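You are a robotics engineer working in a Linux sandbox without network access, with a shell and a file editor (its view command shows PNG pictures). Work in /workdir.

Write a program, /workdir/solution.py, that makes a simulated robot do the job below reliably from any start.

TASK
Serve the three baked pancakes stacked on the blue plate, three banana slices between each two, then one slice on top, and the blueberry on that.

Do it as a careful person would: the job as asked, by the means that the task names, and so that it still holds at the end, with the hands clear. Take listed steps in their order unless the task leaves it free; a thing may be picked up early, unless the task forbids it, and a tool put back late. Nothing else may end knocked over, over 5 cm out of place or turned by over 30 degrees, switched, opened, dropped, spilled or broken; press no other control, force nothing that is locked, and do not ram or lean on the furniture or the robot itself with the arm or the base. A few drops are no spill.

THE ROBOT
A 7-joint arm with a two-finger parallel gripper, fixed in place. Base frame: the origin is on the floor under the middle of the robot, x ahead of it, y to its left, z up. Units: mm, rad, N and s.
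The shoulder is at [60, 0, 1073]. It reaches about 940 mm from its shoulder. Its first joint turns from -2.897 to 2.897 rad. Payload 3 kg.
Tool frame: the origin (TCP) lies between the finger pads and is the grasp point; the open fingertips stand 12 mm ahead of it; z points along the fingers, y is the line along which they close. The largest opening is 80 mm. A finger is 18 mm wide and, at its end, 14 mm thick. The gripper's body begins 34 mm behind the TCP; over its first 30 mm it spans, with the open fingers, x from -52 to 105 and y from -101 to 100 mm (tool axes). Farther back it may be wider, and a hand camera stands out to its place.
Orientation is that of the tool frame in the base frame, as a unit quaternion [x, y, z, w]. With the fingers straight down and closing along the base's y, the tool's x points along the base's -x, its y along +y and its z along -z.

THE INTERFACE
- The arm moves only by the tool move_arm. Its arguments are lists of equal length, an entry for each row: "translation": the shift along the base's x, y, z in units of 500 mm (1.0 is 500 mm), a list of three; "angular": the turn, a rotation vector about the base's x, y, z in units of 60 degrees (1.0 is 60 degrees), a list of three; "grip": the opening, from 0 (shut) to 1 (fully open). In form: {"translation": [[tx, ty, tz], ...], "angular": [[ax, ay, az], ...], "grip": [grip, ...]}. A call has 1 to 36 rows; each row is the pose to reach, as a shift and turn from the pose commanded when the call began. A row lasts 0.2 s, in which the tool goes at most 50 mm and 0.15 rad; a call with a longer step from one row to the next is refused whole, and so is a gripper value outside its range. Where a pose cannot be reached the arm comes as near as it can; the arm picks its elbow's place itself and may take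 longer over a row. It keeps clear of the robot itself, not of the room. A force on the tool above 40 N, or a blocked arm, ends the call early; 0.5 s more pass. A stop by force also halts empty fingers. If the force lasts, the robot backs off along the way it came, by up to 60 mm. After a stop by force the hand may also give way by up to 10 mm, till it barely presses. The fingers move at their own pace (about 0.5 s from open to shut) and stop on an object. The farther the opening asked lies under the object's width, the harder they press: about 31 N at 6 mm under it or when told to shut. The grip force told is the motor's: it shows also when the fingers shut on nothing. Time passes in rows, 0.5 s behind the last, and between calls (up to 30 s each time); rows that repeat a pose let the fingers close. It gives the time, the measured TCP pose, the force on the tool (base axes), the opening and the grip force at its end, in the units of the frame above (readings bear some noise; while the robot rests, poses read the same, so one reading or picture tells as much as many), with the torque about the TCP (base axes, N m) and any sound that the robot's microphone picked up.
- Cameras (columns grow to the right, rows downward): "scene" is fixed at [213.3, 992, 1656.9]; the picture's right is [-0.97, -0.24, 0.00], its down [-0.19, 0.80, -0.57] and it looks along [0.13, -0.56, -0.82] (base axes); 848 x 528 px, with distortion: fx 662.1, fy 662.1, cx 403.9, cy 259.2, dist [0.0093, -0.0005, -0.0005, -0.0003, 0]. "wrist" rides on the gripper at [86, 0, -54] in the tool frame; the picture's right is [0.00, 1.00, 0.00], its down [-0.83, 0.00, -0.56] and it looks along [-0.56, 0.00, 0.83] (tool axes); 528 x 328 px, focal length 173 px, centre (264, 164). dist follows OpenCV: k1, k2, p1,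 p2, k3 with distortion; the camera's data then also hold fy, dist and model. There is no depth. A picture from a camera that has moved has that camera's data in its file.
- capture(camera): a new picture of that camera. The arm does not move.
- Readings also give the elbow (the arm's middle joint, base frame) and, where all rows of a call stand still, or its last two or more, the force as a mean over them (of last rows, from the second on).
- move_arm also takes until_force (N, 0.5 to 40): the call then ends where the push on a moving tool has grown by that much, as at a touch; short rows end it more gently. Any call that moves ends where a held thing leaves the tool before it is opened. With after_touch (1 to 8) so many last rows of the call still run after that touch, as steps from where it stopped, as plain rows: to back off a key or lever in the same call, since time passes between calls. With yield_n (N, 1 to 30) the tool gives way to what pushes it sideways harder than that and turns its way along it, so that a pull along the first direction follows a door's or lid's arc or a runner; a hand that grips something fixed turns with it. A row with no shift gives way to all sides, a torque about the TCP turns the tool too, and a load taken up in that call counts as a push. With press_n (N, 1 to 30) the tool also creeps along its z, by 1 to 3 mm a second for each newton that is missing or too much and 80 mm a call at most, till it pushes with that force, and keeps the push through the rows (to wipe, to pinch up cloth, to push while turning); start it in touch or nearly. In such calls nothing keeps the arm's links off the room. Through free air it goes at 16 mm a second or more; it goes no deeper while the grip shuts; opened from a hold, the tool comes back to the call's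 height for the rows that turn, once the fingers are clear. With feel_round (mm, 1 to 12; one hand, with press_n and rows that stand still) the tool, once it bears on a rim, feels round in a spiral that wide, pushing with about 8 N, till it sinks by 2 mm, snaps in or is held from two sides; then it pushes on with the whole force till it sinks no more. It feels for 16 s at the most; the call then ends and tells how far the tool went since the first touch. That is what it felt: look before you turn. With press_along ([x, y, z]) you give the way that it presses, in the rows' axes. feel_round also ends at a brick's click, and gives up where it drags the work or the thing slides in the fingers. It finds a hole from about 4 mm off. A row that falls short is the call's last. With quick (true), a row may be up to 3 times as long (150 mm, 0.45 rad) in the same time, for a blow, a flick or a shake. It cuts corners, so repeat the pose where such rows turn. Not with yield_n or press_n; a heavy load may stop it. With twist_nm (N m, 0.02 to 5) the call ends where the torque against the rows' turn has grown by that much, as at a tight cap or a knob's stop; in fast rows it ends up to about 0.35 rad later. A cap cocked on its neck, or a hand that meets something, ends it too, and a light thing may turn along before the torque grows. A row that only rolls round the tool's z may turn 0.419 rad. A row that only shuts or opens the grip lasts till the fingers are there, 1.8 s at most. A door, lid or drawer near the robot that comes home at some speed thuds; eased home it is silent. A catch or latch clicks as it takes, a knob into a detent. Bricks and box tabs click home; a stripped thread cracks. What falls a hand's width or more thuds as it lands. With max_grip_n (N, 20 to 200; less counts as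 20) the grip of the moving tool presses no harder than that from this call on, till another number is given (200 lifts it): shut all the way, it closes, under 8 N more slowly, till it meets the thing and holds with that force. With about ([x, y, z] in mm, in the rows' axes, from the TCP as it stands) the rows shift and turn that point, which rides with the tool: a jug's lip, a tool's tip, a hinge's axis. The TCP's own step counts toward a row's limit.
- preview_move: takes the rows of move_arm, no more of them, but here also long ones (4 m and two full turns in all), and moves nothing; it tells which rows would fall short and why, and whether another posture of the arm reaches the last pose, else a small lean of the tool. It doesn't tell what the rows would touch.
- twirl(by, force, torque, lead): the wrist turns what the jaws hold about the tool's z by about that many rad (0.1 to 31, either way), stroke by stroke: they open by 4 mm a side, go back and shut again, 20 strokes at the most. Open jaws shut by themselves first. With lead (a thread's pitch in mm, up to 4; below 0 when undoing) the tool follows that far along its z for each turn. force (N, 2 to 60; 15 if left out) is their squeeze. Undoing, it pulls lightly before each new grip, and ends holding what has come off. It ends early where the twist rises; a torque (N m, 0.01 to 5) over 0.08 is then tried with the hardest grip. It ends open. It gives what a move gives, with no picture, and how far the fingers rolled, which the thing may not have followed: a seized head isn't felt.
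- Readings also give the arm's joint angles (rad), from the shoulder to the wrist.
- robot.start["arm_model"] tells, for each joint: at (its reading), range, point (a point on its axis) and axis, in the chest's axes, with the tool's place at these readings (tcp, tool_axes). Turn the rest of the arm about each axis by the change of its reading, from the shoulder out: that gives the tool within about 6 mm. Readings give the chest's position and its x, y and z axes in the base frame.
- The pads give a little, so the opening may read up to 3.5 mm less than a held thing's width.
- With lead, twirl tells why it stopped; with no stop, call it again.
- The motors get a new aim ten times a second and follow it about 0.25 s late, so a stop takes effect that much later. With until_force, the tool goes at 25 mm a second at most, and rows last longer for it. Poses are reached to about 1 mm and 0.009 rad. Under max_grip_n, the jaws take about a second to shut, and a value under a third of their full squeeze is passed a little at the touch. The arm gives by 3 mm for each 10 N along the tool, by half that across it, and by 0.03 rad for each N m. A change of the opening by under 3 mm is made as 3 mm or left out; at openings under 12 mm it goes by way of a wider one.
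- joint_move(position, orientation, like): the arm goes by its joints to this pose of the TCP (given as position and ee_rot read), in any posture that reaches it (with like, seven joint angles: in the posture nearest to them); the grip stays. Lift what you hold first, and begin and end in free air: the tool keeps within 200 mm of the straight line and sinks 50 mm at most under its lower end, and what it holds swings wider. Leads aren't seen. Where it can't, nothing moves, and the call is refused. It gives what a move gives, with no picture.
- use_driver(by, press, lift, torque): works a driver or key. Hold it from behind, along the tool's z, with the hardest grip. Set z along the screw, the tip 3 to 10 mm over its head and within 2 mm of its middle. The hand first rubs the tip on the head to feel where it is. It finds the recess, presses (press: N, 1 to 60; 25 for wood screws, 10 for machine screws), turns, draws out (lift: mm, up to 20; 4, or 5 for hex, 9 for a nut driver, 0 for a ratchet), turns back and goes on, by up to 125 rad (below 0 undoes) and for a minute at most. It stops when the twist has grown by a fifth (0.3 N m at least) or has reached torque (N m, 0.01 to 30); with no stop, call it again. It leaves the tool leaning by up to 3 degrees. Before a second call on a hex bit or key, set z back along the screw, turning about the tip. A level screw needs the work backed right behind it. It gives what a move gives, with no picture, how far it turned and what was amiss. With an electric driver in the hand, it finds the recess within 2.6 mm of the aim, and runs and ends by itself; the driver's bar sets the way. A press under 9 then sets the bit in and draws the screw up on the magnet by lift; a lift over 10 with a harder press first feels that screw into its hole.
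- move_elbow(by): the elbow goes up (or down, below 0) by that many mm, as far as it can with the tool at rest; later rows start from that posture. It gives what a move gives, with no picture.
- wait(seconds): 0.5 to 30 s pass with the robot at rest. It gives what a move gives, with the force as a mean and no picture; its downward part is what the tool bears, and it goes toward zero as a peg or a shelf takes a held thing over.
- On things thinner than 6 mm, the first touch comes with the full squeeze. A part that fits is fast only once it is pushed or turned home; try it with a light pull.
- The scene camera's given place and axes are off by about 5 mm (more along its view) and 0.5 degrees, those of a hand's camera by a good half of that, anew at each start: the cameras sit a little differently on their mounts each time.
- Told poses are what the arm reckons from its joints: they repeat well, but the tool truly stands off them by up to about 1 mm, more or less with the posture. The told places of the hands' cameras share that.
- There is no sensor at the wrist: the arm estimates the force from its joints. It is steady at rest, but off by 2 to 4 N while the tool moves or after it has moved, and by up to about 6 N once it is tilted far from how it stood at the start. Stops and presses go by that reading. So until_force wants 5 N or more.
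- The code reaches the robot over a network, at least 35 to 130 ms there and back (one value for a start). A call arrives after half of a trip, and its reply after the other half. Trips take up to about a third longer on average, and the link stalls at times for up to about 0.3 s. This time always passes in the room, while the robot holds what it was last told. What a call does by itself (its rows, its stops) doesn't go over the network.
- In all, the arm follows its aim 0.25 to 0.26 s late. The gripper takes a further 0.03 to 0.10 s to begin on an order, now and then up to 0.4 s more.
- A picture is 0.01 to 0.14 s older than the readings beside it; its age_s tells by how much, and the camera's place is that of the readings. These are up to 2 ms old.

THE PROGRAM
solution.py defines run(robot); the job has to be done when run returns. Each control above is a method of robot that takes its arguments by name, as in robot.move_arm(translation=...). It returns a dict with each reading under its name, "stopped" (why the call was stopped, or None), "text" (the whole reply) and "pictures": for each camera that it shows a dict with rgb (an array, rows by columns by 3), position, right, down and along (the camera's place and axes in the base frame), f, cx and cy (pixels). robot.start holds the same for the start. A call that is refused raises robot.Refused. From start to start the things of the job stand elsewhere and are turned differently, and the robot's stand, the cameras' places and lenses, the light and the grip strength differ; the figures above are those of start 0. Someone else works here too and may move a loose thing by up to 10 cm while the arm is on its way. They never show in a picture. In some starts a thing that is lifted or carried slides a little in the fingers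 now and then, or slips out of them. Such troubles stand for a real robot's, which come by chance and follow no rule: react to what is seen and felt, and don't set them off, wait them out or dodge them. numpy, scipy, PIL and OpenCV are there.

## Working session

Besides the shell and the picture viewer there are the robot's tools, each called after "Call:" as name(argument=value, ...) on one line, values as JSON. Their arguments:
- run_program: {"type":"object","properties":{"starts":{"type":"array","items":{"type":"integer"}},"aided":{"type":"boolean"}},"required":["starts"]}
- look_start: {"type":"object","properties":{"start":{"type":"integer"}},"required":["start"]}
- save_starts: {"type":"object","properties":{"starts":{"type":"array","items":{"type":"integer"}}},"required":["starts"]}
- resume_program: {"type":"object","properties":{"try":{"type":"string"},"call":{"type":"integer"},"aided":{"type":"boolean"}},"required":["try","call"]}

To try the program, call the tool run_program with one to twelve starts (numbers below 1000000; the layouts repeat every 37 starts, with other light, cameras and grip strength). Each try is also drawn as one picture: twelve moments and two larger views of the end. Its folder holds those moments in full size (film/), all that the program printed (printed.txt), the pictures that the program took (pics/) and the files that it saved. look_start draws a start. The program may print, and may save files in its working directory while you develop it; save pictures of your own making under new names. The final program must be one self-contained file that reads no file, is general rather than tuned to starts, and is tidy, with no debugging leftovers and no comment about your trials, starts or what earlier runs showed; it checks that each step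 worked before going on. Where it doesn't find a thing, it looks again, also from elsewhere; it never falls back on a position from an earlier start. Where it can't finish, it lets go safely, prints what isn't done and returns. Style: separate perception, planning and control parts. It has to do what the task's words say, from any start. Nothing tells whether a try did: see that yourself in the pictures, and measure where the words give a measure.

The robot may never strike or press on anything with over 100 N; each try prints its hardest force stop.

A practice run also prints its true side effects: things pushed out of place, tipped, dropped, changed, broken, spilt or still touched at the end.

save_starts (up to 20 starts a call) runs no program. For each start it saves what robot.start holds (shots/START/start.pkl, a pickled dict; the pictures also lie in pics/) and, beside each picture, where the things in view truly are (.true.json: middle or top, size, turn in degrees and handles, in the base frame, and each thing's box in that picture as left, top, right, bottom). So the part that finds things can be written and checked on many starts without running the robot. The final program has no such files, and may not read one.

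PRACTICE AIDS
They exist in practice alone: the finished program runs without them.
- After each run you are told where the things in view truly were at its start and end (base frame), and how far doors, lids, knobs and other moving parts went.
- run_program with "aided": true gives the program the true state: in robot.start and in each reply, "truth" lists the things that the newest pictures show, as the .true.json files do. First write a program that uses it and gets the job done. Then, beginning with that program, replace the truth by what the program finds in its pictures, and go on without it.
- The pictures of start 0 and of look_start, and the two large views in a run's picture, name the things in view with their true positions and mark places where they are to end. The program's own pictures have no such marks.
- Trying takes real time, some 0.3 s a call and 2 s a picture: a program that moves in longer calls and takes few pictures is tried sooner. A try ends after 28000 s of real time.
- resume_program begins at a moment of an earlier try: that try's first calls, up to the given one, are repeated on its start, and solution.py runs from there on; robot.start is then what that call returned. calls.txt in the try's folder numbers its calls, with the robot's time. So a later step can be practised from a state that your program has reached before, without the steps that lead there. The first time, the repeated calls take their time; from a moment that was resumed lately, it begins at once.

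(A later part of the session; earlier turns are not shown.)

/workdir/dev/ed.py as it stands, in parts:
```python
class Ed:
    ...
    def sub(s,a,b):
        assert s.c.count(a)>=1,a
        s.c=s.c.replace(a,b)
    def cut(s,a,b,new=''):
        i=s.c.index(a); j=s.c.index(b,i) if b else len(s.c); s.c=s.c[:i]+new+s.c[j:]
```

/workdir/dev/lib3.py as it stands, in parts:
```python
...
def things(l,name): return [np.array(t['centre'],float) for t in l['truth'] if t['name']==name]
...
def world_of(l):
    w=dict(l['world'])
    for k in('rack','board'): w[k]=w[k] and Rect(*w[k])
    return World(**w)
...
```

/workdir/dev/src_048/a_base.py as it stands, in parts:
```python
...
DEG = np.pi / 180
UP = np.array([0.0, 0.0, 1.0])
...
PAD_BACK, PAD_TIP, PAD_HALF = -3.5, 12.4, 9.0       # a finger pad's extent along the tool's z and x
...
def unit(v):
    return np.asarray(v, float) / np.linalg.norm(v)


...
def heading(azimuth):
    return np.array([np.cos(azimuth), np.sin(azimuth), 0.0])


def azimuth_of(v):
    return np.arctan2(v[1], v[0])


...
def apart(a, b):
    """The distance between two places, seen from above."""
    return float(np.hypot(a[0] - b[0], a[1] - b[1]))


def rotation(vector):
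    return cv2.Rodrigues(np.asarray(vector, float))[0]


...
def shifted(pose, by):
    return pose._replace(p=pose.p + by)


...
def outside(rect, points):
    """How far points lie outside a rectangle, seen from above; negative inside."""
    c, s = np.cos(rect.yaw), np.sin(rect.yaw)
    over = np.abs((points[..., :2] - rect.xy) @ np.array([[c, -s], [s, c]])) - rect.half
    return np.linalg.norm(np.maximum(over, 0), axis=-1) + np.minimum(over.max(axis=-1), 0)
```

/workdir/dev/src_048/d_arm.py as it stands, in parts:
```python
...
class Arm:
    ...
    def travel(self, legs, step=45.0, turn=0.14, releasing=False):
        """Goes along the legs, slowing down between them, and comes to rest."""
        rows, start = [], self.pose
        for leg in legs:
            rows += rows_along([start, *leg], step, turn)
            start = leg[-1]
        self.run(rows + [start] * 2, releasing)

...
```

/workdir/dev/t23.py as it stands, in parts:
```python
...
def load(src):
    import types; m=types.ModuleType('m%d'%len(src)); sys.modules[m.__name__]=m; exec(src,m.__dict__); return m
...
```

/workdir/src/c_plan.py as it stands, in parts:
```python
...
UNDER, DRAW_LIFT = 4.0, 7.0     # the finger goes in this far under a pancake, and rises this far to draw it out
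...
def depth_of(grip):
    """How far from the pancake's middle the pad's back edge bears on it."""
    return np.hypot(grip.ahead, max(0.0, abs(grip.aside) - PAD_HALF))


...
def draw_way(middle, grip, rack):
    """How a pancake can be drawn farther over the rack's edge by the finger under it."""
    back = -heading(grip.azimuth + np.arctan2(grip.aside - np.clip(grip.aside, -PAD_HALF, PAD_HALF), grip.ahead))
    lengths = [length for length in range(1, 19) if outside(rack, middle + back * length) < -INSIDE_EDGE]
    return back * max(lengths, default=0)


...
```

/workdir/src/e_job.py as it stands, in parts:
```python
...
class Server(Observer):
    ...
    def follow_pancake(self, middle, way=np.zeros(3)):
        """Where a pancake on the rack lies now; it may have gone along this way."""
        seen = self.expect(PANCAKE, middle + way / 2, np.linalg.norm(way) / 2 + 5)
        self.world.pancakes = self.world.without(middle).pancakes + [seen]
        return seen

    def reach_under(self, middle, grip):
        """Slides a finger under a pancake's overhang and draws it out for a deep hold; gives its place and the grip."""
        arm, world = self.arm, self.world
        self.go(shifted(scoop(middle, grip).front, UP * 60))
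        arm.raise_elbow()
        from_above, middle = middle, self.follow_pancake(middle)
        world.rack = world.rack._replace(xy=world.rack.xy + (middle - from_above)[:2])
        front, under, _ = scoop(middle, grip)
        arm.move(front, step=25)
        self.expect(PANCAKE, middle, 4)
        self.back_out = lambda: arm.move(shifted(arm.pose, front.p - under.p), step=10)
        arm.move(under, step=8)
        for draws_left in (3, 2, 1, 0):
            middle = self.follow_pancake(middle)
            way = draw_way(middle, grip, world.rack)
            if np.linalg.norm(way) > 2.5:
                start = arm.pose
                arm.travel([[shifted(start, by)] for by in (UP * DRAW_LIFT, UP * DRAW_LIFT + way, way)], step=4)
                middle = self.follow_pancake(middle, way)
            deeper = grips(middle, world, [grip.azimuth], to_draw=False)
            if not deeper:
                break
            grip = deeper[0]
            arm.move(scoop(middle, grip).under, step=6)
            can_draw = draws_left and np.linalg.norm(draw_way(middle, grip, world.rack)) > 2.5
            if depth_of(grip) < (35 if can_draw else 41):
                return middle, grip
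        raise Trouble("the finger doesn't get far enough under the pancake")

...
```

Call:
run_program(starts=[18512,18550,18588,18626,18664,18702,18740,18778,18816,18854,18892,18930], aided=true)

```text
start 18512: the program ran to its end; ended at 377 s after 277 calls; force stops 0; side effects: none; picture: runs/051_start18512/film.png
truly, at the start (base frame, mm): baked pancake middle [170.0, 644.0, 821.0], turned -18.0 degrees; baked pancake middle [273.0, 610.0, 821.0], turned 52.0 degrees; baked pancake middle [319.0, 725.0, 821.0], turned 122.0 degrees; banana slice middle [576.0, 336.0, 779.0], turned -56.0 degrees; banana slice middle [613.0, 282.0, 779.0], turned -25.0 degrees; banana slice middle [650.0, 227.0, 779.0], turned 6.0 degrees; banana slice middle [634.0, 375.0, 779.0], turned 37.0 degrees; banana slice middle [671.0, 321.0, 779.0], turned 68.0 degrees; banana slice middle [708.0, 266.0, 779.0], turned 99.0 degrees; banana slice middle [746.0, 332.0, 779.0], turned 130.0 degrees; blueberry middle [707.0, 388.0, 778.0], turned -56.0 degrees; blue plate middle [515.0, 548.0, 770.0], turned -48.0 degrees; pancake rack middle [245.0, 697.0, 787.0], turned -18.0 degrees
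truly, at the end (base frame, mm): baked pancake middle [515.0, 541.0, 799.0], turned -94.0 degrees; baked pancake middle [515.0, 542.0, 772.0], turned 86.0 degrees; baked pancake middle [515.0, 538.0, 826.0], turned 102.0 degrees; banana slice middle [514.0, 538.0, 840.0], turned 35.0 degrees; banana slice middle [541.0, 521.0, 786.0], turned 52.0 degrees; banana slice middle [502.0, 511.0, 813.0], turned 153.0 degrees; blueberry middle [515.0, 537.0, 854.0], turned -38.0 degrees; blue plate middle [515.0, 548.0, 770.0], turned -48.0 degrees; pancake rack middle [245.0, 697.0, 787.0], turned -18.0 degrees; fruit board middle [671.0, 321.0, 766.0], turned -56.0 degrees
Done: three pancakes, three slices between each two, and a slice and the berry on top.

start 18550: the program ran to its end; ended at 343 s after 279 calls; force stops 0; side effects: none; picture: runs/051_start18550/film.png
truly, at the start (base frame, mm): baked pancake middle [210.0, 751.0, 821.0], turned -39.0 degrees; baked pancake middle [294.0, 683.0, 821.0], turned 31.0 degrees; baked pancake middle [378.0, 775.0, 821.0], turned 101.0 degrees; banana slice middle [597.0, 347.0, 779.0], turned -35.0 degrees; banana slice middle [651.0, 309.0, 779.0], turned -4.0 degrees; banana slice middle [705.0, 271.0, 779.0], turned 27.0 degrees; banana slice middle [637.0, 404.0, 779.0], turned 58.0 degrees; banana slice middle [691.0, 366.0, 779.0], turned 89.0 degrees; banana slice middle [745.0, 328.0, 779.0], turned 120.0 degrees; banana slice middle [757.0, 403.0, 779.0], turned 151.0 degrees; blueberry middle [701.0, 442.0, 778.0], turned -35.0 degrees; blue plate middle [495.0, 599.0, 770.0], turned -17.0 degrees; fruit board middle [691.0, 366.0, 766.0], turned -35.0 degrees
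truly, at the end (base frame, mm): baked pancake middle [498.0, 594.0, 826.0], turned -104.0 degrees; baked pancake middle [499.0, 594.0, 799.0], turned -25.0 degrees; baked pancake middle [499.0, 594.0, 772.0], turned 107.0 degrees; banana slice middle [498.0, 594.0, 840.0], turned 60.0 degrees; banana slice middle [529.0, 579.0, 786.0], turned 74.0 degrees; banana slice middle [529.0, 580.0, 813.0], turned 173.0 degrees; blueberry middle [499.0, 595.0, 854.0], turned -16.0 degrees; blue plate middle [495.0, 598.0, 770.0], turned -17.0 degrees; pancake rack middle [298.0, 775.0, 787.0], turned -39.0 degrees; fruit board middle [691.0, 366.0, 766.0], turned -35.0 degrees
Done: three pancakes, three slices between each two, and a slice and the berry on top.

start 18588: the program ran to its end; ended at 619 s after 467 calls; force stops 0; side effects: none; picture: runs/051_start18588/film.png
truly, at the start (base frame, mm): baked pancake middle [57.0, 759.0, 821.0], turned -40.0 degrees; baked pancake middle [140.0, 690.0, 821.0], turned 30.0 degrees; baked pancake middle [225.0, 780.0, 821.0], turned 100.0 degrees; banana slice middle [571.0, 479.0, 779.0], turned -79.0 degrees; banana slice middle [583.0, 415.0, 779.0], turned -48.0 degrees; banana slice middle [596.0, 350.0, 779.0], turned -17.0 degrees; banana slice middle [639.0, 493.0, 779.0], turned 14.0 degrees; banana slice middle [652.0, 428.0, 779.0], turned 45.0 degrees; banana slice middle [665.0, 363.0, 779.0], turned 76.0 degrees; banana slice middle [725.0, 409.0, 779.0], turned 107.0 degrees; blueberry middle [712.0, 476.0, 778.0], turned -79.0 degrees; blue plate middle [384.0, 605.0, 770.0], turned -66.0 degrees
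truly, at the end (base frame, mm): baked pancake middle [394.0, 605.0, 826.0], turned -105.0 degrees; baked pancake middle [390.0, 606.0, 799.0], turned -36.0 degrees; baked pancake middle [388.0, 605.0, 772.0], turned 116.0 degrees; banana slice middle [416.0, 590.0, 786.0], turned -64.0 degrees; banana slice middle [421.0, 594.0, 813.0], turned 67.0 degrees; banana slice middle [394.0, 603.0, 840.0], turned 136.0 degrees; blueberry middle [394.0, 602.0, 854.0], turned -69.0 degrees; blue plate middle [384.0, 605.0, 770.0], turned -66.0 degrees; pancake rack middle [146.0, 781.0, 787.0], turned -40.0 degrees; fruit board middle [652.0, 428.0, 766.0], turned -79.0 degrees
At 77 s: the finger doesn't get far enough under the pancake. Looking again.
At 116 s: the finger doesn't get far enough under the pancake. Looking again.
At 172 s: the finger doesn't get far enough under the pancake. Looking again.
At 218 s: the finger doesn't get far enough under the pancake. Looking again.
At 271 s: the finger doesn't get far enough under the pancake. Looking again.
Done: three pancakes, three slices between each two, and a slice and the berry on top.

start 18626: the program ran to its end; ended at 366 s after 278 calls; force stops 0; side effects: none; picture: runs/051_start18626/film.png
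truly, at the start (base frame, mm): baked pancake middle [38.0, 796.0, 821.0], turned -34.0 degrees; baked pancake middle [128.0, 736.0, 821.0], turned 36.0 degrees; baked pancake middle [203.0, 835.0, 821.0], turned 106.0 degrees; banana slice middle [355.0, 316.0, 779.0], turned -33.0 degrees; banana slice middle [411.0, 280.0, 779.0], turned -2.0 degrees; banana slice middle [466.0, 245.0, 779.0], turned 29.0 degrees; banana slice middle [393.0, 375.0, 779.0], turned 60.0 degrees; banana slice middle [449.0, 339.0, 779.0], turned 91.0 degrees; banana slice middle [504.0, 303.0, 779.0], turned 122.0 degrees; banana slice middle [513.0, 378.0, 779.0], turned 153.0 degrees; blueberry middle [456.0, 415.0, 778.0], turned -33.0 degrees; blue plate middle [266.0, 586.0, 770.0], turned -29.0 degrees
truly, at the end (base frame, mm): baked pancake middle [267.0, 583.0, 826.0], turned -110.0 degrees; baked pancake middle [266.0, 584.0, 799.0], turned -28.0 degrees; baked pancake middle [264.0, 585.0, 772.0], turned 141.0 degrees; banana slice middle [260.0, 616.0, 786.0], turned 53.0 degrees; banana slice middle [263.0, 615.0, 813.0], turned 122.0 degrees; banana slice middle [266.0, 583.0, 840.0], turned 144.0 degrees; blueberry middle [266.0, 583.0, 854.0], turned 96.0 degrees; blue plate middle [266.0, 586.0, 770.0], turned -29.0 degrees; pancake rack middle [124.0, 828.0, 787.0], turned -34.0 degrees; fruit board middle [449.0, 339.0, 766.0], turned -33.0 degrees
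Done: three pancakes, three slices between each two, and a slice and the berry on top.

start 18664: the program ran to its end; ended at 361 s after 275 calls; force stops 0; side effects: none; picture: runs/051_start18664/film.png
truly, at the start (base frame, mm): baked pancake middle [138.0, 774.0, 821.0], turned -55.0 degrees; baked pancake middle [199.0, 686.0, 821.0], turned 15.0 degrees; baked pancake middle [306.0, 749.0, 821.0], turned 85.0 degrees; banana slice middle [425.0, 234.0, 779.0], turned -33.0 degrees; banana slice middle [480.0, 198.0, 779.0], turned -2.0 degrees; banana slice middle [535.0, 162.0, 779.0], turned 29.0 degrees; banana slice middle [463.0, 293.0, 779.0], turned 60.0 degrees; banana slice middle [518.0, 257.0, 779.0], turned 91.0 degrees; banana slice middle [574.0, 221.0, 779.0], turned 122.0 degrees; banana slice middle [583.0, 296.0, 779.0], turned 153.0 degrees; blueberry middle [526.0, 333.0, 778.0], turned -33.0 degrees; blue plate middle [361.0, 521.0, 770.0], turned -164.0 degrees; fruit board middle [518.0, 257.0, 766.0], turned -33.0 degrees
truly, at the end (base frame, mm): baked pancake middle [362.0, 517.0, 826.0], turned -119.0 degrees; baked pancake middle [363.0, 518.0, 799.0], turned -69.0 degrees; baked pancake middle [361.0, 520.0, 772.0], turned 105.0 degrees; banana slice middle [375.0, 549.0, 786.0], turned 39.0 degrees; banana slice middle [365.0, 550.0, 813.0], turned 109.0 degrees; banana slice middle [362.0, 517.0, 840.0], turned 159.0 degrees; blueberry middle [361.0, 515.0, 854.0], turned 96.0 degrees; blue plate middle [361.0, 521.0, 770.0], turned -164.0 degrees; pancake rack middle [229.0, 772.0, 787.0], turned -55.0 degrees; fruit board middle [518.0, 257.0, 766.0], turned -33.0 degrees
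Done: three pancakes, three slices between each two, and a slice and the berry on top.

start 18702: the program ran to its end; ended at 368 s after 291 calls; force stops 0; side effects: none; picture: runs/051_start18702/film.png
truly, at the start (base frame, mm): baked pancake middle [200.0, 670.0, 821.0], turned -18.0 degrees; baked pancake middle [302.0, 636.0, 821.0], turned 52.0 degrees; baked pancake middle [349.0, 751.0, 821.0], turned 122.0 degrees; banana slice middle [656.0, 311.0, 779.0], turned -41.0 degrees; banana slice middle [706.0, 268.0, 779.0], turned -10.0 degrees; banana slice middle [756.0, 225.0, 779.0], turned 21.0 degrees; banana slice middle [701.0, 364.0, 779.0], turned 52.0 degrees; banana slice middle [751.0, 321.0, 779.0], turned 83.0 degrees; banana slice middle [801.0, 278.0, 779.0], turned 114.0 degrees; banana slice middle [821.0, 351.0, 779.0], turned 145.0 degrees; blueberry middle [769.0, 395.0, 778.0], turned -41.0 degrees; blue plate middle [529.0, 538.0, 770.0], turned -42.0 degrees
truly, at the end (base frame, mm): baked pancake middle [530.0, 535.0, 799.0], turned -98.0 degrees; baked pancake middle [530.0, 535.0, 826.0], turned 65.0 degrees; baked pancake middle [528.0, 536.0, 772.0], turned 112.0 degrees; banana slice middle [531.0, 535.0, 840.0], turned 55.0 degrees; banana slice middle [556.0, 519.0, 786.0], turned 69.0 degrees; banana slice middle [501.0, 518.0, 786.0], turned 108.0 degrees; banana slice middle [517.0, 505.0, 813.0], turned 108.0 degrees; blueberry middle [531.0, 535.0, 854.0], turned -20.0 degrees; blue plate middle [529.0, 538.0, 770.0], turned -42.0 degrees; pancake rack middle [274.0, 723.0, 787.0], turned -18.0 degrees; fruit board middle [751.0, 321.0, 766.0], turned -41.0 degrees
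Done: three pancakes, three slices between each two, and a slice and the berry on top.

start 18740: the program ran to its end; ended at 352 s after 275 calls; force stops 0; side effects: none; picture: runs/051_start18740/film.png
truly, at the start (base frame, mm): baked pancake middle [198.0, 785.0, 821.0], turned -49.0 degrees; baked pancake middle [269.0, 704.0, 821.0], turned 21.0 degrees; baked pancake middle [368.0, 780.0, 821.0], turned 91.0 degrees; banana slice middle [574.0, 297.0, 779.0], turned -37.0 degrees; banana slice middle [627.0, 258.0, 779.0], turned -6.0 degrees; banana slice middle [680.0, 219.0, 779.0], turned 25.0 degrees; banana slice middle [615.0, 354.0, 779.0], turned 56.0 degrees; banana slice middle [668.0, 314.0, 779.0], turned 87.0 degrees; banana slice middle [721.0, 275.0, 779.0], turned 118.0 degrees; banana slice middle [735.0, 349.0, 779.0], turned 149.0 degrees; blueberry middle [681.0, 390.0, 778.0], turned -37.0 degrees; blue plate middle [439.0, 588.0, 770.0], turned 114.0 degrees
truly, at the end (base frame, mm): baked pancake middle [443.0, 586.0, 826.0], turned -112.0 degrees; baked pancake middle [443.0, 586.0, 799.0], turned -14.0 degrees; baked pancake middle [442.0, 586.0, 772.0], turned 118.0 degrees; banana slice middle [444.0, 586.0, 840.0], turned 63.0 degrees; banana slice middle [442.0, 618.0, 813.0], turned 180.0 degrees; blueberry middle [444.0, 586.0, 854.0], turned -12.0 degrees; blue plate middle [439.0, 588.0, 770.0], turned 114.0 degrees; pancake rack middle [289.0, 793.0, 787.0], turned -49.0 degrees; fruit board middle [668.0, 314.0, 766.0], turned -37.0 degrees
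Done: three pancakes, three slices between each two, and a slice and the berry on top.

start 18778: the program ran to its end; ended at 357 s after 276 calls; force stops 0; side effects: none; picture: runs/051_start18778/film.png
truly, at the start (base frame, mm): baked pancake middle [10.0, 824.0, 821.0], turned -69.0 degrees; baked pancake middle [48.0, 723.0, 821.0], turned 1.0 degrees; baked pancake middle [167.0, 760.0, 821.0], turned 71.0 degrees; banana slice middle [436.0, 410.0, 779.0], turned -36.0 degrees; banana slice middle [489.0, 371.0, 779.0], turned -5.0 degrees; banana slice middle [542.0, 332.0, 779.0], turned 26.0 degrees; banana slice middle [477.0, 466.0, 779.0], turned 57.0 degrees; banana slice middle [530.0, 427.0, 779.0], turned 88.0 degrees; banana slice middle [584.0, 388.0, 779.0], turned 119.0 degrees; banana slice middle [597.0, 463.0, 779.0], turned 150.0 degrees; blueberry middle [542.0, 503.0, 778.0], turned -36.0 degrees; blue plate middle [323.0, 598.0, 770.0], turned -57.0 degrees; fruit board middle [530.0, 427.0, 766.0], turned -36.0 degrees
truly, at the end (base frame, mm): baked pancake middle [323.0, 596.0, 799.0], turned -113.0 degrees; baked pancake middle [323.0, 597.0, 826.0], turned -33.0 degrees; baked pancake middle [322.0, 597.0, 772.0], turned 97.0 degrees; banana slice middle [317.0, 629.0, 786.0], turned 119.0 degrees; banana slice middle [324.0, 597.0, 840.0], turned 147.0 degrees; banana slice middle [316.0, 627.0, 813.0], turned 177.0 degrees; blueberry middle [323.0, 598.0, 854.0], turned -17.0 degrees; blue plate middle [323.0, 598.0, 770.0], turned -57.0 degrees; pancake rack middle [98.0, 800.0, 787.0], turned -69.0 degrees; fruit board middle [530.0, 427.0, 766.0], turned -36.0 degrees
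Done: three pancakes, three slices between each two, and a slice and the berry on top.

start 18816: the program ran to its end; ended at 355 s after 284 calls; force stops 0; side effects: none; picture: runs/051_start18816/film.png
truly, at the start (base frame, mm): baked pancake middle [116.0, 813.0, 821.0], turned -52.0 degrees; baked pancake middle [182.0, 728.0, 821.0], turned 18.0 degrees; baked pancake middle [285.0, 798.0, 821.0], turned 88.0 degrees; banana slice middle [488.0, 362.0, 779.0], turned -34.0 degrees; banana slice middle [543.0, 326.0, 779.0], turned -3.0 degrees; banana slice middle [598.0, 289.0, 779.0], turned 28.0 degrees; banana slice middle [527.0, 420.0, 779.0], turned 59.0 degrees; banana slice middle [582.0, 384.0, 779.0], turned 90.0 degrees; banana slice middle [637.0, 347.0, 779.0], turned 121.0 degrees; banana slice middle [647.0, 422.0, 779.0], turned 152.0 degrees; blueberry middle [591.0, 460.0, 778.0], turned -34.0 degrees; blue plate middle [350.0, 580.0, 770.0], turned 158.0 degrees; fruit board middle [582.0, 384.0, 766.0], turned -34.0 degrees
truly, at the end (base frame, mm): baked pancake middle [354.0, 579.0, 826.0], turned -103.0 degrees; baked pancake middle [353.0, 581.0, 799.0], turned -38.0 degrees; baked pancake middle [350.0, 580.0, 772.0], turned 108.0 degrees; banana slice middle [354.0, 578.0, 840.0], turned 63.0 degrees; blueberry middle [355.0, 576.0, 854.0], turned -11.0 degrees; blue plate middle [350.0, 580.0, 770.0], turned 158.0 degrees; pancake rack middle [207.0, 816.0, 787.0], turned -52.0 degrees; fruit board middle [582.0, 384.0, 766.0], turned -34.0 degrees
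Done: three pancakes, three slices between each two, and a slice and the berry on top.

start 18854: the program ran to its end; ended at 334 s after 275 calls; force stops 0; side effects: none; picture: runs/051_start18854/film.png
truly, at the start (base frame, mm): baked pancake middle [103.0, 584.0, 821.0], turned -51.0 degrees; baked pancake middle [171.0, 501.0, 821.0], turned 19.0 degrees; baked pancake middle [272.0, 573.0, 821.0], turned 89.0 degrees; banana slice middle [479.0, 179.0, 779.0], turned -38.0 degrees; banana slice middle [532.0, 138.0, 779.0], turned -7.0 degrees; banana slice middle [584.0, 98.0, 779.0], turned 24.0 degrees; banana slice middle [522.0, 234.0, 779.0], turned 55.0 degrees; banana slice middle [574.0, 194.0, 779.0], turned 86.0 degrees; banana slice middle [627.0, 154.0, 779.0], turned 117.0 degrees; banana slice middle [642.0, 228.0, 779.0], turned 148.0 degrees; blueberry middle [588.0, 269.0, 778.0], turned -38.0 degrees; blue plate middle [432.0, 466.0, 770.0], turned 153.0 degrees; fruit board middle [574.0, 194.0, 766.0], turned -38.0 degrees
truly, at the end (base frame, mm): baked pancake middle [429.0, 466.0, 799.0], turned -109.0 degrees; baked pancake middle [429.0, 465.0, 826.0], turned -52.0 degrees; baked pancake middle [431.0, 467.0, 772.0], turned 93.0 degrees; banana slice middle [427.0, 464.0, 840.0], turned 126.0 degrees; banana slice middle [460.0, 456.0, 786.0], turned 137.0 degrees; banana slice middle [455.0, 444.0, 813.0], turned 175.0 degrees; blueberry middle [427.0, 463.0, 854.0], turned -11.0 degrees; blue plate middle [432.0, 466.0, 770.0], turned 153.0 degrees; pancake rack middle [194.0, 589.0, 787.0], turned -51.0 degrees; fruit board middle [574.0, 194.0, 766.0], turned -38.0 degrees
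Done: three pancakes, three slices between each two, and a slice and the berry on top.

start 18892: the program ran to its end; ended at 371 s after 293 calls; force stops 0; side effects: none; picture: runs/051_start18892/film.png
truly, at the start (base frame, mm): baked pancake middle [174.0, 744.0, 821.0], turned -72.0 degrees; baked pancake middle [207.0, 642.0, 821.0], turned -2.0 degrees; baked pancake middle [328.0, 672.0, 821.0], turned 68.0 degrees; banana slice middle [494.0, 276.0, 779.0], turned -42.0 degrees; banana slice middle [543.0, 232.0, 779.0], turned -11.0 degrees; banana slice middle [592.0, 188.0, 779.0], turned 20.0 degrees; banana slice middle [541.0, 328.0, 779.0], turned 51.0 degrees; banana slice middle [590.0, 284.0, 779.0], turned 82.0 degrees; banana slice middle [639.0, 240.0, 779.0], turned 113.0 degrees; banana slice middle [660.0, 312.0, 779.0], turned 144.0 degrees; blueberry middle [610.0, 358.0, 778.0], turned -42.0 degrees; blue plate middle [469.0, 534.0, 770.0], turned -61.0 degrees
truly, at the end (base frame, mm): baked pancake middle [462.0, 532.0, 826.0], turned -113.0 degrees; baked pancake middle [467.0, 533.0, 799.0], turned -45.0 degrees; baked pancake middle [467.0, 534.0, 772.0], turned 87.0 degrees; banana slice middle [466.0, 564.0, 786.0], turned 85.0 degrees; banana slice middle [467.0, 563.0, 813.0], turned 123.0 degrees; banana slice middle [461.0, 531.0, 840.0], turned 173.0 degrees; blueberry middle [460.0, 530.0, 854.0], turned -19.0 degrees; blue plate middle [469.0, 534.0, 770.0], turned -61.0 degrees; pancake rack middle [261.0, 716.0, 787.0], turned -72.0 degrees; fruit board middle [590.0, 284.0, 766.0], turned -42.0 degrees
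At 341 s: the berry is not in the jaws. Looking again.
Done: three pancakes, three slices between each two, and a slice and the berry on top.

start 18930: the program ran to its end; ended at 345 s after 275 calls; force stops 0; side effects: none; picture: runs/051_start18930/film.png
truly, at the start (base frame, mm): baked pancake middle [272.0, 676.0, 821.0], turned -72.0 degrees; baked pancake middle [306.0, 573.0, 821.0], turned -2.0 degrees; baked pancake middle [426.0, 604.0, 821.0], turned 68.0 degrees; banana slice middle [602.0, 184.0, 779.0], turned -79.0 degrees; banana slice middle [614.0, 119.0, 779.0], turned -48.0 degrees; banana slice middle [626.0, 54.0, 779.0], turned -17.0 degrees; banana slice middle [670.0, 197.0, 779.0], turned 14.0 degrees; banana slice middle [683.0, 132.0, 779.0], turned 45.0 degrees; banana slice middle [695.0, 67.0, 779.0], turned 76.0 degrees; banana slice middle [756.0, 112.0, 779.0], turned 107.0 degrees; blueberry middle [743.0, 179.0, 778.0], turned -79.0 degrees; blue plate middle [510.0, 391.0, 770.0], turned -21.0 degrees; pancake rack middle [360.0, 647.0, 787.0], turned -72.0 degrees
truly, at the end (base frame, mm): baked pancake middle [504.0, 397.0, 826.0], turned -137.0 degrees; baked pancake middle [507.0, 394.0, 799.0], turned -67.0 degrees; baked pancake middle [507.0, 394.0, 772.0], turned 96.0 degrees; banana slice middle [528.0, 370.0, 786.0], turned -29.0 degrees; banana slice middle [476.0, 385.0, 786.0], turned -18.0 degrees; banana slice middle [528.0, 370.0, 813.0], turned 70.0 degrees; banana slice middle [505.0, 397.0, 840.0], turned 111.0 degrees; banana slice middle [477.0, 387.0, 813.0], turned 140.0 degrees; blueberry middle [505.0, 399.0, 854.0], turned -53.0 degrees; blue plate middle [510.0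, 391.0, 770.0], turned -21.0 degrees; pancake rack middle [360.0, 647.0, 787.0], turned -72.0 degrees; fruit board middle [683.0, 132.0, 766.0], turned -79.0 degrees
Done: three pancakes, three slices between each two, and a slice and the berry on top.
```

```bash
cd /workdir && rm -rf dev/src_051 && cp -r src dev/src_051; cat dev/lib3.py | head -60; cat runs/051_start18588/notes.txt | cut -c1-200; python - <<'E'
import pickle,numpy as np
np.set_printoptions(precision=1,suppress=True,linewidth=170)
L=pickle.load(open('/workdir/runs/051_start18892/log.pkl','rb'))
for i,d in enumerate(L):
    if d['t']>325 and d['t']<362:
        b=[t for t in d['truth'] if t['name']=='blueberry']
        p,R,w=d['pose']
        print(i,d['t'],d['tag'][:40],p,w,[(t['centre'],t.get('tilt'),R.T@(np.array(t['centre'])-p)) for t in b])
E
cat runs/051_start18892/closes.txt
```

```text
import sys; sys.path.insert(0,'/workdir/dev')
from lib2 import *
exec(src('a_base.py','b_see.py','c_plan.py','d_arm.py','e_job.py'))
RUNS=['027_start0','028_start12','029_start11','029_start17','029_start26']
def things(l,name): return [np.array(t['centre'],float) for t in l['truth'] if t['name']==name]
class Set:
    def __init__(s,r):
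        s.name=r; s.D=load_run(r); run=os.path.dirname(s.D[0][1]['file'])
        s.grey={c:grey_of(dict(rgb=cv2.imread(f'{run}/000_{c}.png')[:,:,::-1])) for c in('wrist','scene')}; s.err=np.zeros(6)
    def view(s,l,d):
        if l['cam']=='scene': return View(d,s.grey['scene'])
        A=np.column_stack([[0,1,0],[-.829,0,-.5592],[-.5592,0,.829]]); R=axes_of(d)@A.T
        v=View(d,s.grey['wrist'],Pose(np.array(d['position'])-R@[86.3,0,-54.1],R,l['pose'][2])).mounted(s.err); v.rgb=d['rgb']; return v
    def tagged(s,*tags): return [(l,s.view(l,d)) for l,d in s.D if l['tag'] in tags]
    def calibrate(s):
        for it in range(2):
            V=s.tagged('board'); T=[at_height(c,787) for c in things(V[0][0],'banana slice')]; G=[[] for _ in T]
            for k,(l,v) in enumerate(V):
                for m in find(v,SLICE,np.mean(T,0),170):
                    j=np.argmin([apart(m,t) for t in T])
                    if apart(m,T[j])<12: G[j].append((k,m))
                    else: print('false',m)
            s.err=mount_error([v for l,v in V],[g for g in G if len(g)>1])
            s.res=np.array([m-t for g,t in zip(G,T) for k,m in g])
        return s
def true_cal(S):
    V=S.tagged('board'); T=[at_height(c,787) for c in things(V[0][0],'banana slice')]; obs=[]
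    for k,(l,v) in enumerate(V):
        for m in find(v,SLICE,np.mean(T,0),170):
            j=np.argmin([apart(m,t) for t in T]); obs.append((k,j,v.project(m)))
    c=lambda x:np.r_[np.ravel([(V[k][1].project(T[j]+[x[6],x[7],0],V[k][1].remounted(x[:6]))-p) for k,j,p in obs])/.6,x[3:6]/.005]
    o=least_squares(c,np.zeros(8),x_scale=[1,1,1,.005,.005,.005,1,1]); S.err=o.x[:6]; S.off=np.r_[o.x[6:],0]; return S
def true_rack(S):
    for l,d in S.D:
        P=things(l,'baked pancake')
        if len(P)==3:
            a=azimuth_of(P[1]-P[0]); return Rect((np.mean(P,0)-rotation(UP*a)@[62/3,-98/3,0])[:2],a,RACK_HALF)
class Run(Set):
    "runs of the real program with the spy"
    def view(s,l,d):
        s.err=l['err'] if s.force is None else s.force; return super().view(l,d)
    force=None
    def grep(s,*words,t0=0,t1=1e9): return [(l,s.view(l,d)) for l,d in s.D if any(w in l['tag'] for w in words) and t0<=l['t']<=t1]
def world_of(l):
    w=dict(l['world'])
    for k in('rack','board'): w[k]=w[k] and Rect(*w[k])
    return World(**w)
def draw(v,kind,middle,im=None,col=(255,0,0)):
    im=v.rgb.copy() if im is None else im
    for x,y in v.project(outline(v,kind.shape+middle)[0])[::2]: cv2.circle(im,(int(round(x)),int(round(y))),0,col)
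    return im
mount [-1.2 -2.7 -0.2] [0.7 0.2 0.2] slices 7 berry True err [ 2.3 -0.3]
t316 grip p41 D61 a34/0 gap7.1 err [-0.1 -4.1  0. ]
   held [-0.6 -3.  30.7] true [-2.9 -0.3 32.8] w 13.4
   LAID 1 D90 pitch 46 hold [-0.9 -2.9 30.9] seen [-2.7 -1.2  0. ] true [-2.  -0.6  0. ] 0
t432 grip p21 D-46 a34/6 gap4.5 err [ 1.7 -3.7 -0. ]
   held [-6.4  1.4 30.2] true [-9.8  0.4 31.4] w 12.9
   LAID 2 D-89 pitch 36 hold [-6.6  1.5 30.3] seen [0.3 0.8 0. ] true [-0.5  0.8  0. ] 0
t550 grip p21 D-41 a34/0 gap4.9 err [ 1.6 -2.2 -0. ]
   held [-1.2  3.2 30.7] true [-3.   1.2 31.4] w 13.2
   LAID 3 D-78 pitch 33 hold [-1.5  3.1 30.5] seen [ 4.6 -0.2  0. ] true [1.7 0.3 0. ] 0
80 325.6 carry/move_fruit/serve_slice/work [462.  531.4 872.1] 30.2 [([610.0, 358.0, 778.0], 0, array([ 43.2, 222.3,  97.7]))]
81 332.7 look_down/look_at_plate/look_at_stack/_s [416.7 546.1 923. ] 78.0 [([610.0, 358.0, 778.0], 0, array([135.9, 123. , 245.3]))]
82 336.3 expect/grip_fruit/move_fruit/serve_berry [609.6 356.9 846.9] 30.0 [([610.0, 358.0, 778.0], 0, array([ 0.4, -0.8, 68.9]))]
83 337.4 expect/grip_fruit/move_fruit/serve_berry [610.  357.8 808.8] 30.0 [([610.0, 358.0, 778.0], 0, array([-0. , -0.1, 30.8]))]
84 338.6 expect/grip_fruit/move_fruit/serve_berry [609.6 356.9 786.6] 30.0 [([610.0, 358.0, 778.0], 0, array([ 0.5, -1. ,  8.6]))]
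85 341.3 carry/move_fruit/serve_berry/work [609.9 357.1 811.7] 16.7 [([610.0, 356.0, 778.0], 0, array([-0.1,  1.2, 33.7]))]
86 346.3 look_down/look_for_fruit/work/run [544.3 405.5 902.3] 79.9 [([610.0, 356.0, 778.0], 0, array([  9.6,   0.2, 148.7]))]
87 349.7 look_down/look_at_plate/look_at_stack/_s [429.6 566.4 922.5] 79.9 [([610.0, 356.0, 778.0], 0, array([168. ,  12.1, 263.3]))]
88 353.3 expect/grip_fruit/move_fruit/serve_berry [609.7 354.7 846.5] 30.0 [([610.0, 356.0, 778.0], 0, array([-1.2, -0.7, 68.5]))]
89 354.3 expect/grip_fruit/move_fruit/serve_berry [609.8 355.  808.7] 30.0 [([610.0, 356.0, 778.0], 0, array([-0.9, -0.5, 30.7]))]
90 355.6 expect/grip_fruit/move_fruit/serve_berry [610.  354.9 786.8] 30.0 [([610.0, 356.0, 778.0], 0, array([-1. , -0.4,  8.8]))]
91 358.3 carry/move_fruit/serve_berry/work [610.7 355.1 812. ] 16.7 [([610.0, 355.0, 804.0], 2, array([-0.2,  0.7,  8. ]))]
92 361.6 carry/move_fruit/serve_berry/work [460.7 530.1 886.8] 16.7 [([460.0, 530.0, 879.0], 2, array([-0.4,  0.5,  7.8]))]
13.0/0.8 30.0/1.3 30.8/0.6 30.0/1.1 13.5/0.2 30.5/1.4 30.2/0.6 30.5/0.2 12.7/0.8 30.2/0.8 16.7/4.8 16.7/4.7
```

```bash
cd /workdir && cat > dev/t24.py <<'E'
import sys; sys.path.insert(0,'dev')
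from lib3 import *
np.set_printoptions(precision=1,suppress=True,linewidth=190)
L=pickle.load(open(f'/workdir/runs/{sys.argv[1]}/log.pkl','rb'))
for i,d in enumerate(L):
    if float(sys.argv[2])<d['t']<float(sys.argv[3]):
        w=world_of(d); p,R,o=d['pose']; T=things(d,'baked pancake'); rk=[t for t in d['truth'] if t['name']=='pancake rack']
        tr=min(T,key=lambda c:apart(c,p)) if T else np.zeros(3); es=min(w.pancakes,key=lambda c:apart(c,p)) if w.pancakes else np.zeros(3)
        print(i,'%.0f'%d['t'],d['tag'].split('/')[1][:14],p,'true',tr[:2],'est',es[:2],'rack',w.rack and (w.rack.xy,round(w.rack.yaw/DEG,1)),'out %.1f'%outside(w.rack,es) if w.rack else '',[t['centre'][:2] for t in rk])
E
python dev/t24.py 051_start18588 25 125
```

```text
6 25 look_for_fruit [571.8 431.9 901.8] true [225. 780.] est [0. 0.] rack None  []
7 29 look_at_plate [343.2 612.4 841.5] true [225. 780.] est [0. 0.] rack None  [[146.0, 781.0]]
8 29 roughly [343.2 612.4 841.5] true [225. 780.] est [0. 0.] rack None  [[146.0, 781.0]]
9 33 wide_views [ 357.3  511.7 1010. ] true [140. 690.] est [0. 0.] rack None  [[146.0, 781.0]]
10 33 roughly [ 357.3  511.7 1010. ] true [140. 690.] est [0. 0.] rack None  [[146.0, 781.0]]
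11 37 look_at_rack [105.  718.  950.8] true [140. 690.] est [140. 684.] rack None  [[146.0, 781.0]]
12 40 look_at_rack [ 72.  754.6 951.6] true [ 57. 759.] est [ 59.9 759.1] rack (array([148.5, 782.3]), np.float64(140.2)) out -22.5 [[146.0, 781.0]]
13 53 follow_pancake [270.9 748.  898.7] true [225. 780.] est [229.1 781. ] rack (array([149.3, 783.3]), np.float64(140.2)) out -25.1 [[146.0, 781.0]]
14 55 reach_under [268.2 743.9 839. ] true [225. 780.] est [226.8 776.9] rack (array([146.9, 779.3]), np.float64(140.2)) out -25.1 [[146.0, 781.0]]
15 57 follow_pancake [234.1 764.8 838.5] true [225. 780.] est [226.8 776.9] rack (array([146.9, 779.3]), np.float64(140.2)) out -25.1 [[146.0, 781.0]]
16 60 follow_pancake [246.2 757.8 838.9] true [225. 780.] est [226.  775.6] rack (array([146.9, 779.3]), np.float64(140.2)) out -24.9 [[146.0, 781.0]]
17 62 follow_pancake [233.1 761.6 838.5] true [225. 780.] est [226.3 776. ] rack (array([146.9, 779.3]), np.float64(140.2)) out -24.9 [[146.0, 781.0]]
18 65 follow_pancake [245.  753.4 839.3] true [225. 780.] est [225.8 775.9] rack (array([146.9, 779.3]), np.float64(140.2)) out -25.2 [[146.0, 781.0]]
19 67 follow_pancake [234.6 762.6 838.9] true [225. 780.] est [225.8 775.7] rack (array([146.9, 779.3]), np.float64(140.2)) out -25.1 [[146.0, 781.0]]
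20 70 follow_pancake [247.  755.7 838.7] true [225. 780.] est [225.6 775.5] rack (array([146.9, 779.3]), np.float64(140.2)) out -25.1 [[146.0, 781.0]]
21 72 follow_pancake [232.8 761.1 839.4] true [225. 780.] est [225.7 775.9] rack (array([146.9, 779.3]), np.float64(140.2)) out -25.3 [[146.0, 781.0]]
22 75 follow_pancake [244.8 753.4 839.2] true [225. 780.] est [225.6 776. ] rack (array([146.9, 779.3]), np.float64(140.2)) out -25.5 [[146.0, 781.0]]
23 86 look_at_plate [433.1 597.8 841.5] true [225. 780.] est [225.6 775.8] rack (array([146.9, 779.3]), np.float64(140.2)) out -25.3 [[146.0, 781.0]]
24 90 look_at_rack [227.9 703.  963. ] true [225. 780.] est [225.6 775.8] rack (array([146.9, 779.3]), np.float64(140.2)) out -25.3 [[146.0, 781.0]]
25 99 follow_pancake [266.5 746.7 899.3] true [225. 780.] est [226.4 780.8] rack (array([147.1, 782.7]), np.float64(139.8)) out -26.3 [[146.0, 781.0]]
26 101 reach_under [266.2 742.4 839.2] true [225. 780.] est [226.2 777. ] rack (array([146.9, 778.8]), np.float64(139.8)) out -26.3 [[146.0, 781.0]]
27 103 follow_pancake [238.5 771.9 838.2] true [225. 780.] est [226.2 777. ] rack (array([146.9, 778.8]), np.float64(139.8)) out -26.3 [[146.0, 781.0]]
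28 106 follow_pancake [249.2 761.  839. ] true [225. 780.] est [225.3 776.5] rack (array([146.9, 778.8]), np.float64(139.8)) out -26.7 [[146.0, 781.0]]
29 108 follow_pancake [242.2 771.3 838.3] true [225. 780.] est [225.8 776.1] rack (array([146.9, 778.8]), np.float64(139.8)) out -26.0 [[146.0, 781.0]]
30 111 follow_pancake [251.7 760.5 839. ] true [224. 781.] est [225.6 776.2] rack (array([146.9, 778.8]), np.float64(139.8)) out -26.2 [[146.0, 781.0]]
31 113 follow_pancake [242.6 774.6 838.6] true [224. 781.] est [224.5 777.3] rack (array([146.9, 778.8]), np.float64(139.8)) out -27.8 [[146.0, 781.0]]
32 116 follow_pancake [255.6 763.3 839.1] true [224. 782.] est [224.3 777.6] rack (array([146.9, 778.8]), np.float64(139.8)) out -28.1 [[146.0, 781.0]]
```

```bash
cd /workdir && cat > dev/t25.py <<'E'
import sys; sys.path.insert(0,'dev')
from lib3 import *
import glob
np.set_printoptions(precision=1,suppress=True,linewidth=190)
rows=[]
for r in sorted(glob.glob('/workdir/runs/04[689]*')+glob.glob('/workdir/runs/05[1-9]*')):
    if not os.path.exists(r+'/log.pkl'): continue
    L=pickle.load(open(r+'/log.pkl','rb'))
    for a,b in zip(L,L[1:]):
        if 'follow_pancake' in a['tag'] and 'follow_pancake' in b['tag'] and a['pose'][0][2]<860:
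            p,R,o=a['pose']; az=azimuth_of(R[:,2]); side=1 if R[2,1]>0 else -1
            way=b['pose'][0]-p
            if way@heading(az)>-2: continue
            edge=p-R[:,1]*side*40+R[:,2]*PAD_BACK
            c0=min(things(a,'baked pancake'),key=lambda c:apart(c,p)); c1=min(things(b,'baked pancake'),key=lambda c:apart(c,c0))
            es=min(world_of(b).pancakes,key=lambda c:apart(c,p))
            loc=rotation(-UP*az)@(c0-edge); d=np.hypot(loc[0],max(0,abs(loc[1])-9)); le=rotation(-UP*az)@(es-edge); de=np.hypot(le[0],max(0,abs(le[1])-9))
            rows.append((d,de,(c1-c0)@unit(way)/np.linalg.norm(way),np.linalg.norm(way),np.arcsin(-R[2,2])/DEG,loc[1],edge[2],r[-14:]))
A=np.array([x[:7] for x in rows])
for lo in np.arange(32,50,1.):
    m=(A[:,0]>=lo)&(A[:,0]<lo+1)
    if m.any(): print(lo,m.sum(),'planned %.1f'%A[m,1].mean(),'moved share',np.percentile(A[m,2],[0,25,50,100]).round(2).tolist(),'pitch',np.unique(A[m,4].round(-1)))
print('err',np.percentile(A[:,0]-A[:,1],[0,5,25,50,75,95,100]))
for x in rows:
    if x[2]<0.5: print(np.round(x[:7],1),x[7])
E
python dev/t25.py
```

```text
36.0 1 planned 35.9 moved share [1.0, 1.0, 1.0, 1.0] pitch [40.]
37.0 2 planned 39.9 moved share [0.89, 0.92, 0.94, 0.98] pitch [20.]
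38.0 4 planned 40.5 moved share [0.89, 0.93, 0.96, 1.14] pitch [20. 40.]
39.0 27 planned 41.8 moved share [0.83, 0.93, 0.96, 1.08] pitch [20. 30. 40.]
40.0 35 planned 41.7 moved share [0.85, 0.93, 0.97, 1.06] pitch [20. 30. 40.]
41.0 51 planned 41.9 moved share [0.62, 0.92, 0.95, 1.09] pitch [20. 30. 40.]
42.0 21 planned 41.8 moved share [0.33, 0.91, 0.95, 1.06] pitch [20. 30. 40.]
43.0 17 planned 42.7 moved share [0.0, 0.1, 0.4, 1.03] pitch [20. 30. 40.]
44.0 4 planned 42.2 moved share [0.0, 0.0, 0.09, 0.31] pitch [20. 40.]
45.0 7 planned 42.9 moved share [-0.09, 0.0, 0.0, 0.16] pitch [40.]
46.0 7 planned 43.6 moved share [-0.04, 0.0, 0.0, 0.0] pitch [40.]
47.0 1 planned 43.8 moved share [-0.1, -0.1, -0.1, -0.1] pitch [40.]
err [-4.8 -2.6 -1.4 -0.4  0.5  2.8  3.4]
[ 43.2  41.5   0.3  11.   21.    9.2 810.6] /046_start3737
[ 43.5  43.5   0.5  11.4  21.   11.8 810.5] /046_start3890
[ 43.3  42.2   0.4  14.5  39.1  10.5 810.6] 048_start11161
[ 42.5  42.6   0.3  10.8  21.2   0.4 810.5] 048_start11161
[ 43.8  43.4   0.2  12.1  21.2   9.3 810.5] 048_start11484
[ 43.2  42.2   0.4  12.   21.   15.1 811.1] 049_start14990
[ 44.5  44.    0.2  12.2  21.2   8.3 810.9] 049_start14990
[ 44.7  41.5   0.   14.   41.   -7.9 810.6] 051_start18588
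[ 45.6  42.7   0.   14.5  41.  -11.2 810.6] 051_start18588
[ 46.3  43.4   0.   14.2  41.   -9.5 811. ] 051_start18588
[ 45.6  43.    0.   14.3  41.  -11.8 811.5] 051_start18588
[ 44.1  41.4   0.   15.3  41.3   4.3 810.4] 051_start18588
[ 47.   43.8  -0.1  14.4  41.1   6.7 810.5] 051_start18588
[ 46.4  43.7  -0.   17.2  41.3   9.3 810.9] 051_start18588
[ 45.7  42.3   0.2  17.2  41.2   8.1 811.1] 051_start18588
[ 45.9  43.5  -0.1  15.2  41.2   6.6 811.3] 051_start18588
[ 46.6  43.9   0.   16.1  41.2   7.2 810.5] 051_start18588
[ 46.1  43.6   0.   16.5  41.2   6.9 810.4] 051_start18588
[ 43.7  41.7   0.   16.   41.1 -13.9 810.2] 051_start18588
[ 46.8  44.    0.   14.6  41.1 -12.1 811. ] 051_start18588
[ 46.1  43.4   0.   15.4  41.1 -11.8 811. ] 051_start18588
[ 46.4  43.5   0.   15.   41.1 -12.6 810.7] 051_start18588
[ 43.7  41.8   0.1  16.6  40.9 -11.1 810.8] 051_start18588
[ 45.6  42.8   0.   13.8  40.9 -11.5 810.6] 051_start18588
[ 45.9  42.9   0.   12.5  40.9 -13.  810.9] 051_start18588
[ 45.6  42.8   0.   14.4  40.9 -12.8 810.8] 051_start18588
[ 44.6  41.9   0.3  13.7  41.1  -1.1 810.9] 051_start18588
[ 43.9  43.6   0.1  16.7  27.2  12.4 811.4] 051_start18702
[ 44.   44.2   0.   14.5  27.2  14.7 811.2] 051_start18702
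[ 43.6  43.7   0.1  13.8  27.2  15.4 811.1] 051_start18702
[ 43.6  42.4   0.4  11.2  20.9   7.5 811.3] 051_start18816
```

```bash
cd /workdir && cat > dev/t26.py <<'E'
import sys; sys.path.insert(0,'dev')
from lib3 import *
import glob
np.set_printoptions(precision=2,suppress=True,linewidth=190)
rows=[]
for r in sorted(glob.glob('/workdir/runs/04[689]*')+glob.glob('/workdir/runs/05[1-9]*')):
    if not os.path.exists(r+'/log.pkl'): continue
    L=pickle.load(open(r+'/log.pkl','rb')); seen=set()
    for k in range(1,len(L)-4):
        if L[k]['tag'].startswith('expect/reach_under') and L[k]['served'] not in seen:
            seen.add(L[k]['served'])
            p,R,o=L[k]['pose']; az=azimuth_of(R[:,2]); side=1 if R[2,1]>0 else -1
            c=min(things(L[k+1],'baked pancake'),key=lambda c:apart(c,L[k+1]['pose'][0]))
            e=lambda l:(rotation(-UP*az)@(min(world_of(l).pancakes,key=lambda q:apart(q,c))-c))[:2]*[1,side]
            rows.append(np.r_[e(L[k-1]),e(L[k]),e(L[k+2]),np.arcsin(-R[2,2])/DEG])
A=np.array(rows)
for name,m in(('steep',A[:,6]>30),('flat',A[:,6]<=30)):
    B=A[m]; print(name,len(B),'mean',B.mean(0),'std',B.std(0))
    for w in(0,.3,.5,.7,1): x=w*B[:,0:2]+(1-w)*B[:,2:4]; print('  w',w,x.mean(0),x.std(0),x.min(0),x.max(0))
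E
python dev/t26.py
```

```text
steep 45 mean [-0.41 -0.5   0.31 -0.23  0.23  0.04 38.92] std [0.9  0.9  1.06 0.87 1.03 1.15 3.68]
  w 0 [ 0.31 -0.23] [1.06 0.87] [-3.13 -2.1 ] [3.05 1.67]
  w 0.3 [ 0.09 -0.31] [0.96 0.77] [-3.09 -2.13] [2.5 1.5]
  w 0.5 [-0.05 -0.37] [0.92 0.76] [-3.06 -2.15] [2.14 1.43]
  w 0.7 [-0.19 -0.42] [0.9  0.79] [-3.03 -2.17] [1.77 1.36]
  w 1 [-0.41 -0.5 ] [0.9 0.9] [-2.98 -3.01] [1.23 1.26]
flat 99 mean [ 0.52  0.23  0.78 -0.24  1.06 -0.48 21.05] std [0.82 0.79 1.21 1.08 1.21 1.39 0.62]
  w 0 [ 0.78 -0.24] [1.21 1.08] [-2.03 -2.28] [3.99 3.83]
  w 0.3 [ 0.71 -0.1 ] [0.99 0.94] [-1.7  -1.79] [3.23 3.07]
  w 0.5 [ 0.65 -0.01] [0.88 0.87] [-1.49 -1.65] [2.71 2.56]
  w 0.7 [0.6  0.09] [0.82 0.82] [-1.27 -1.51] [2.26 2.09]
  w 1 [0.52 0.23] [0.82 0.79] [-1.33 -1.32] [2.51 1.74]
```

```bash
cd /workdir && python - <<'E'
import sys; sys.path.insert(0,'dev')
from ed import Ed
with Ed('e_job.py') as e:
    e.sub('''    def reach_under(self, middle, grip):
''','''    def draw_out(self, middle, grip):
        """Draws a pancake toward the rack's edge on the finger under it, and gives where it lies then.

        A finger that bears too near the rim slips off; it then goes in a little farther than seemed needed.
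        """
        start = self.arm.pose
        for _ in range(3):
            way = draw_way(middle, grip, self.world.rack)
            if not way.any():
                break
            lift = UP * DRAW_LIFT
            self.arm.travel([[shifted(start, by)] for by in (0.0, lift, lift + way, way)], step=4)
            before, middle = middle, self.follow_pancake(middle, way)
            if apart(before, middle) > np.linalg.norm(way) / 2 or depth_of(grip) < 39:
                break
            start = shifted(start, middle - before - 2 * unit(way))
        return middle

    def reach_under(self, middle, grip):
''')
    e.cut('''            middle = self.follow_pancake(middle)
            way = draw_way''','            deeper = grips','''            middle = self.draw_out(self.follow_pancake(middle), grip)
''')
    e.sub('can_draw = draws_left and np.linalg.norm(draw_way(middle, grip, world.rack)) > 2.5','can_draw = draws_left and draw_way(middle, grip, world.rack).any()')
with Ed('c_plan.py') as e:
    e.sub('lengths = [length for length in range(1, 19) if','lengths = [length for length in range(3, 19) if')
    e.sub('"""How a pancake can be drawn farther over the rack\'s edge by the finger under it."""','"""How a pancake can be drawn farther over the rack\'s edge by the finger under it; zero if hardly at all."""')
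E
sh dev/mk.sh dev/spy.py; grep -n "def draw_out" -A48 src/e_job.py; grep -n "^12 \|^13 \|^14 " /dev/null; sed -n 44,52p runs/051_start18588/calls.txt
```

```text
236:    def draw_out(self, middle, grip):
237-        """Draws a pancake toward the rack's edge on the finger under it, and gives where it lies then.
238-
239-        A finger that bears too near the rim slips off; it then goes in a little farther than seemed needed.
240-        """
241-        start = self.arm.pose
242-        for _ in range(3):
243-            way = draw_way(middle, grip, self.world.rack)
244-            if not way.any():
245-                break
246-            lift = UP * DRAW_LIFT
247-            self.arm.travel([[shifted(start, by)] for by in (0.0, lift, lift + way, way)], step=4)
248-            before, middle = middle, self.follow_pancake(middle, way)
249-            if apart(before, middle) > np.linalg.norm(way) / 2 or depth_of(grip) < 39:
250-                break
251-            start = shifted(start, middle - before - 2 * unit(way))
252-        return middle
253-
254-    def reach_under(self, middle, grip):
255-        """Slides a finger under a pancake's overhang and draws it out for a deep hold; gives its place and the grip."""
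256-        arm, world = self.arm, self.world
257-        self.go(shifted(scoop(middle, grip).front, UP * 60))
258-        arm.raise_elbow()
259-        from_above, middle = middle, self.follow_pancake(middle)
260-        world.rack = world.rack._replace(xy=world.rack.xy + (middle - from_above)[:2])
261-        front, under, _ = scoop(middle, grip)
262-        arm.move(front, step=25)
263-        self.expect(PANCAKE, middle, 4)
264-        self.back_out = lambda: arm.move(shifted(arm.pose, front.p - under.p), step=10)
265-        arm.move(under, step=8)
266-        for draws_left in (3, 2, 1, 0):
267-            middle = self.draw_out(self.follow_pancake(middle), grip)
268-            deeper = grips(middle, world, [grip.azimuth], to_draw=False)
269-            if not deeper:
270-                break
271-            grip = deeper[0]
272-            arm.move(scoop(middle, grip).under, step=6)
273-            can_draw = draws_left and draw_way(middle, grip, world.rack).any()
274-            if depth_of(grip) < (35 if can_draw else 41):
275-                return middle, grip
276-        raise Trouble("the finger doesn't get far enough under the pancake")
277-
278-    def take_pancake(self, middle, grip):
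279-        """Tips a pancake up on the finger under it, shuts the jaws round it and lifts it; gives the hold."""
280-        arm = self.arm
281-        front, under, lifting = scoop(middle, grip)
282-        rising = lifting + [lifting[-1]._replace(opening=opening) for opening in np.linspace(OPEN, 18, 15)]
283-
284-        def let_down():
44 53.4 s capture
45 54.8 s move_arm
46 54.9 s capture
47 56.8 s move_arm
48 56.9 s capture
49 60.1 s move_arm
50 60.1 s capture
51 61.9 s move_arm
52 62.0 s capture
```

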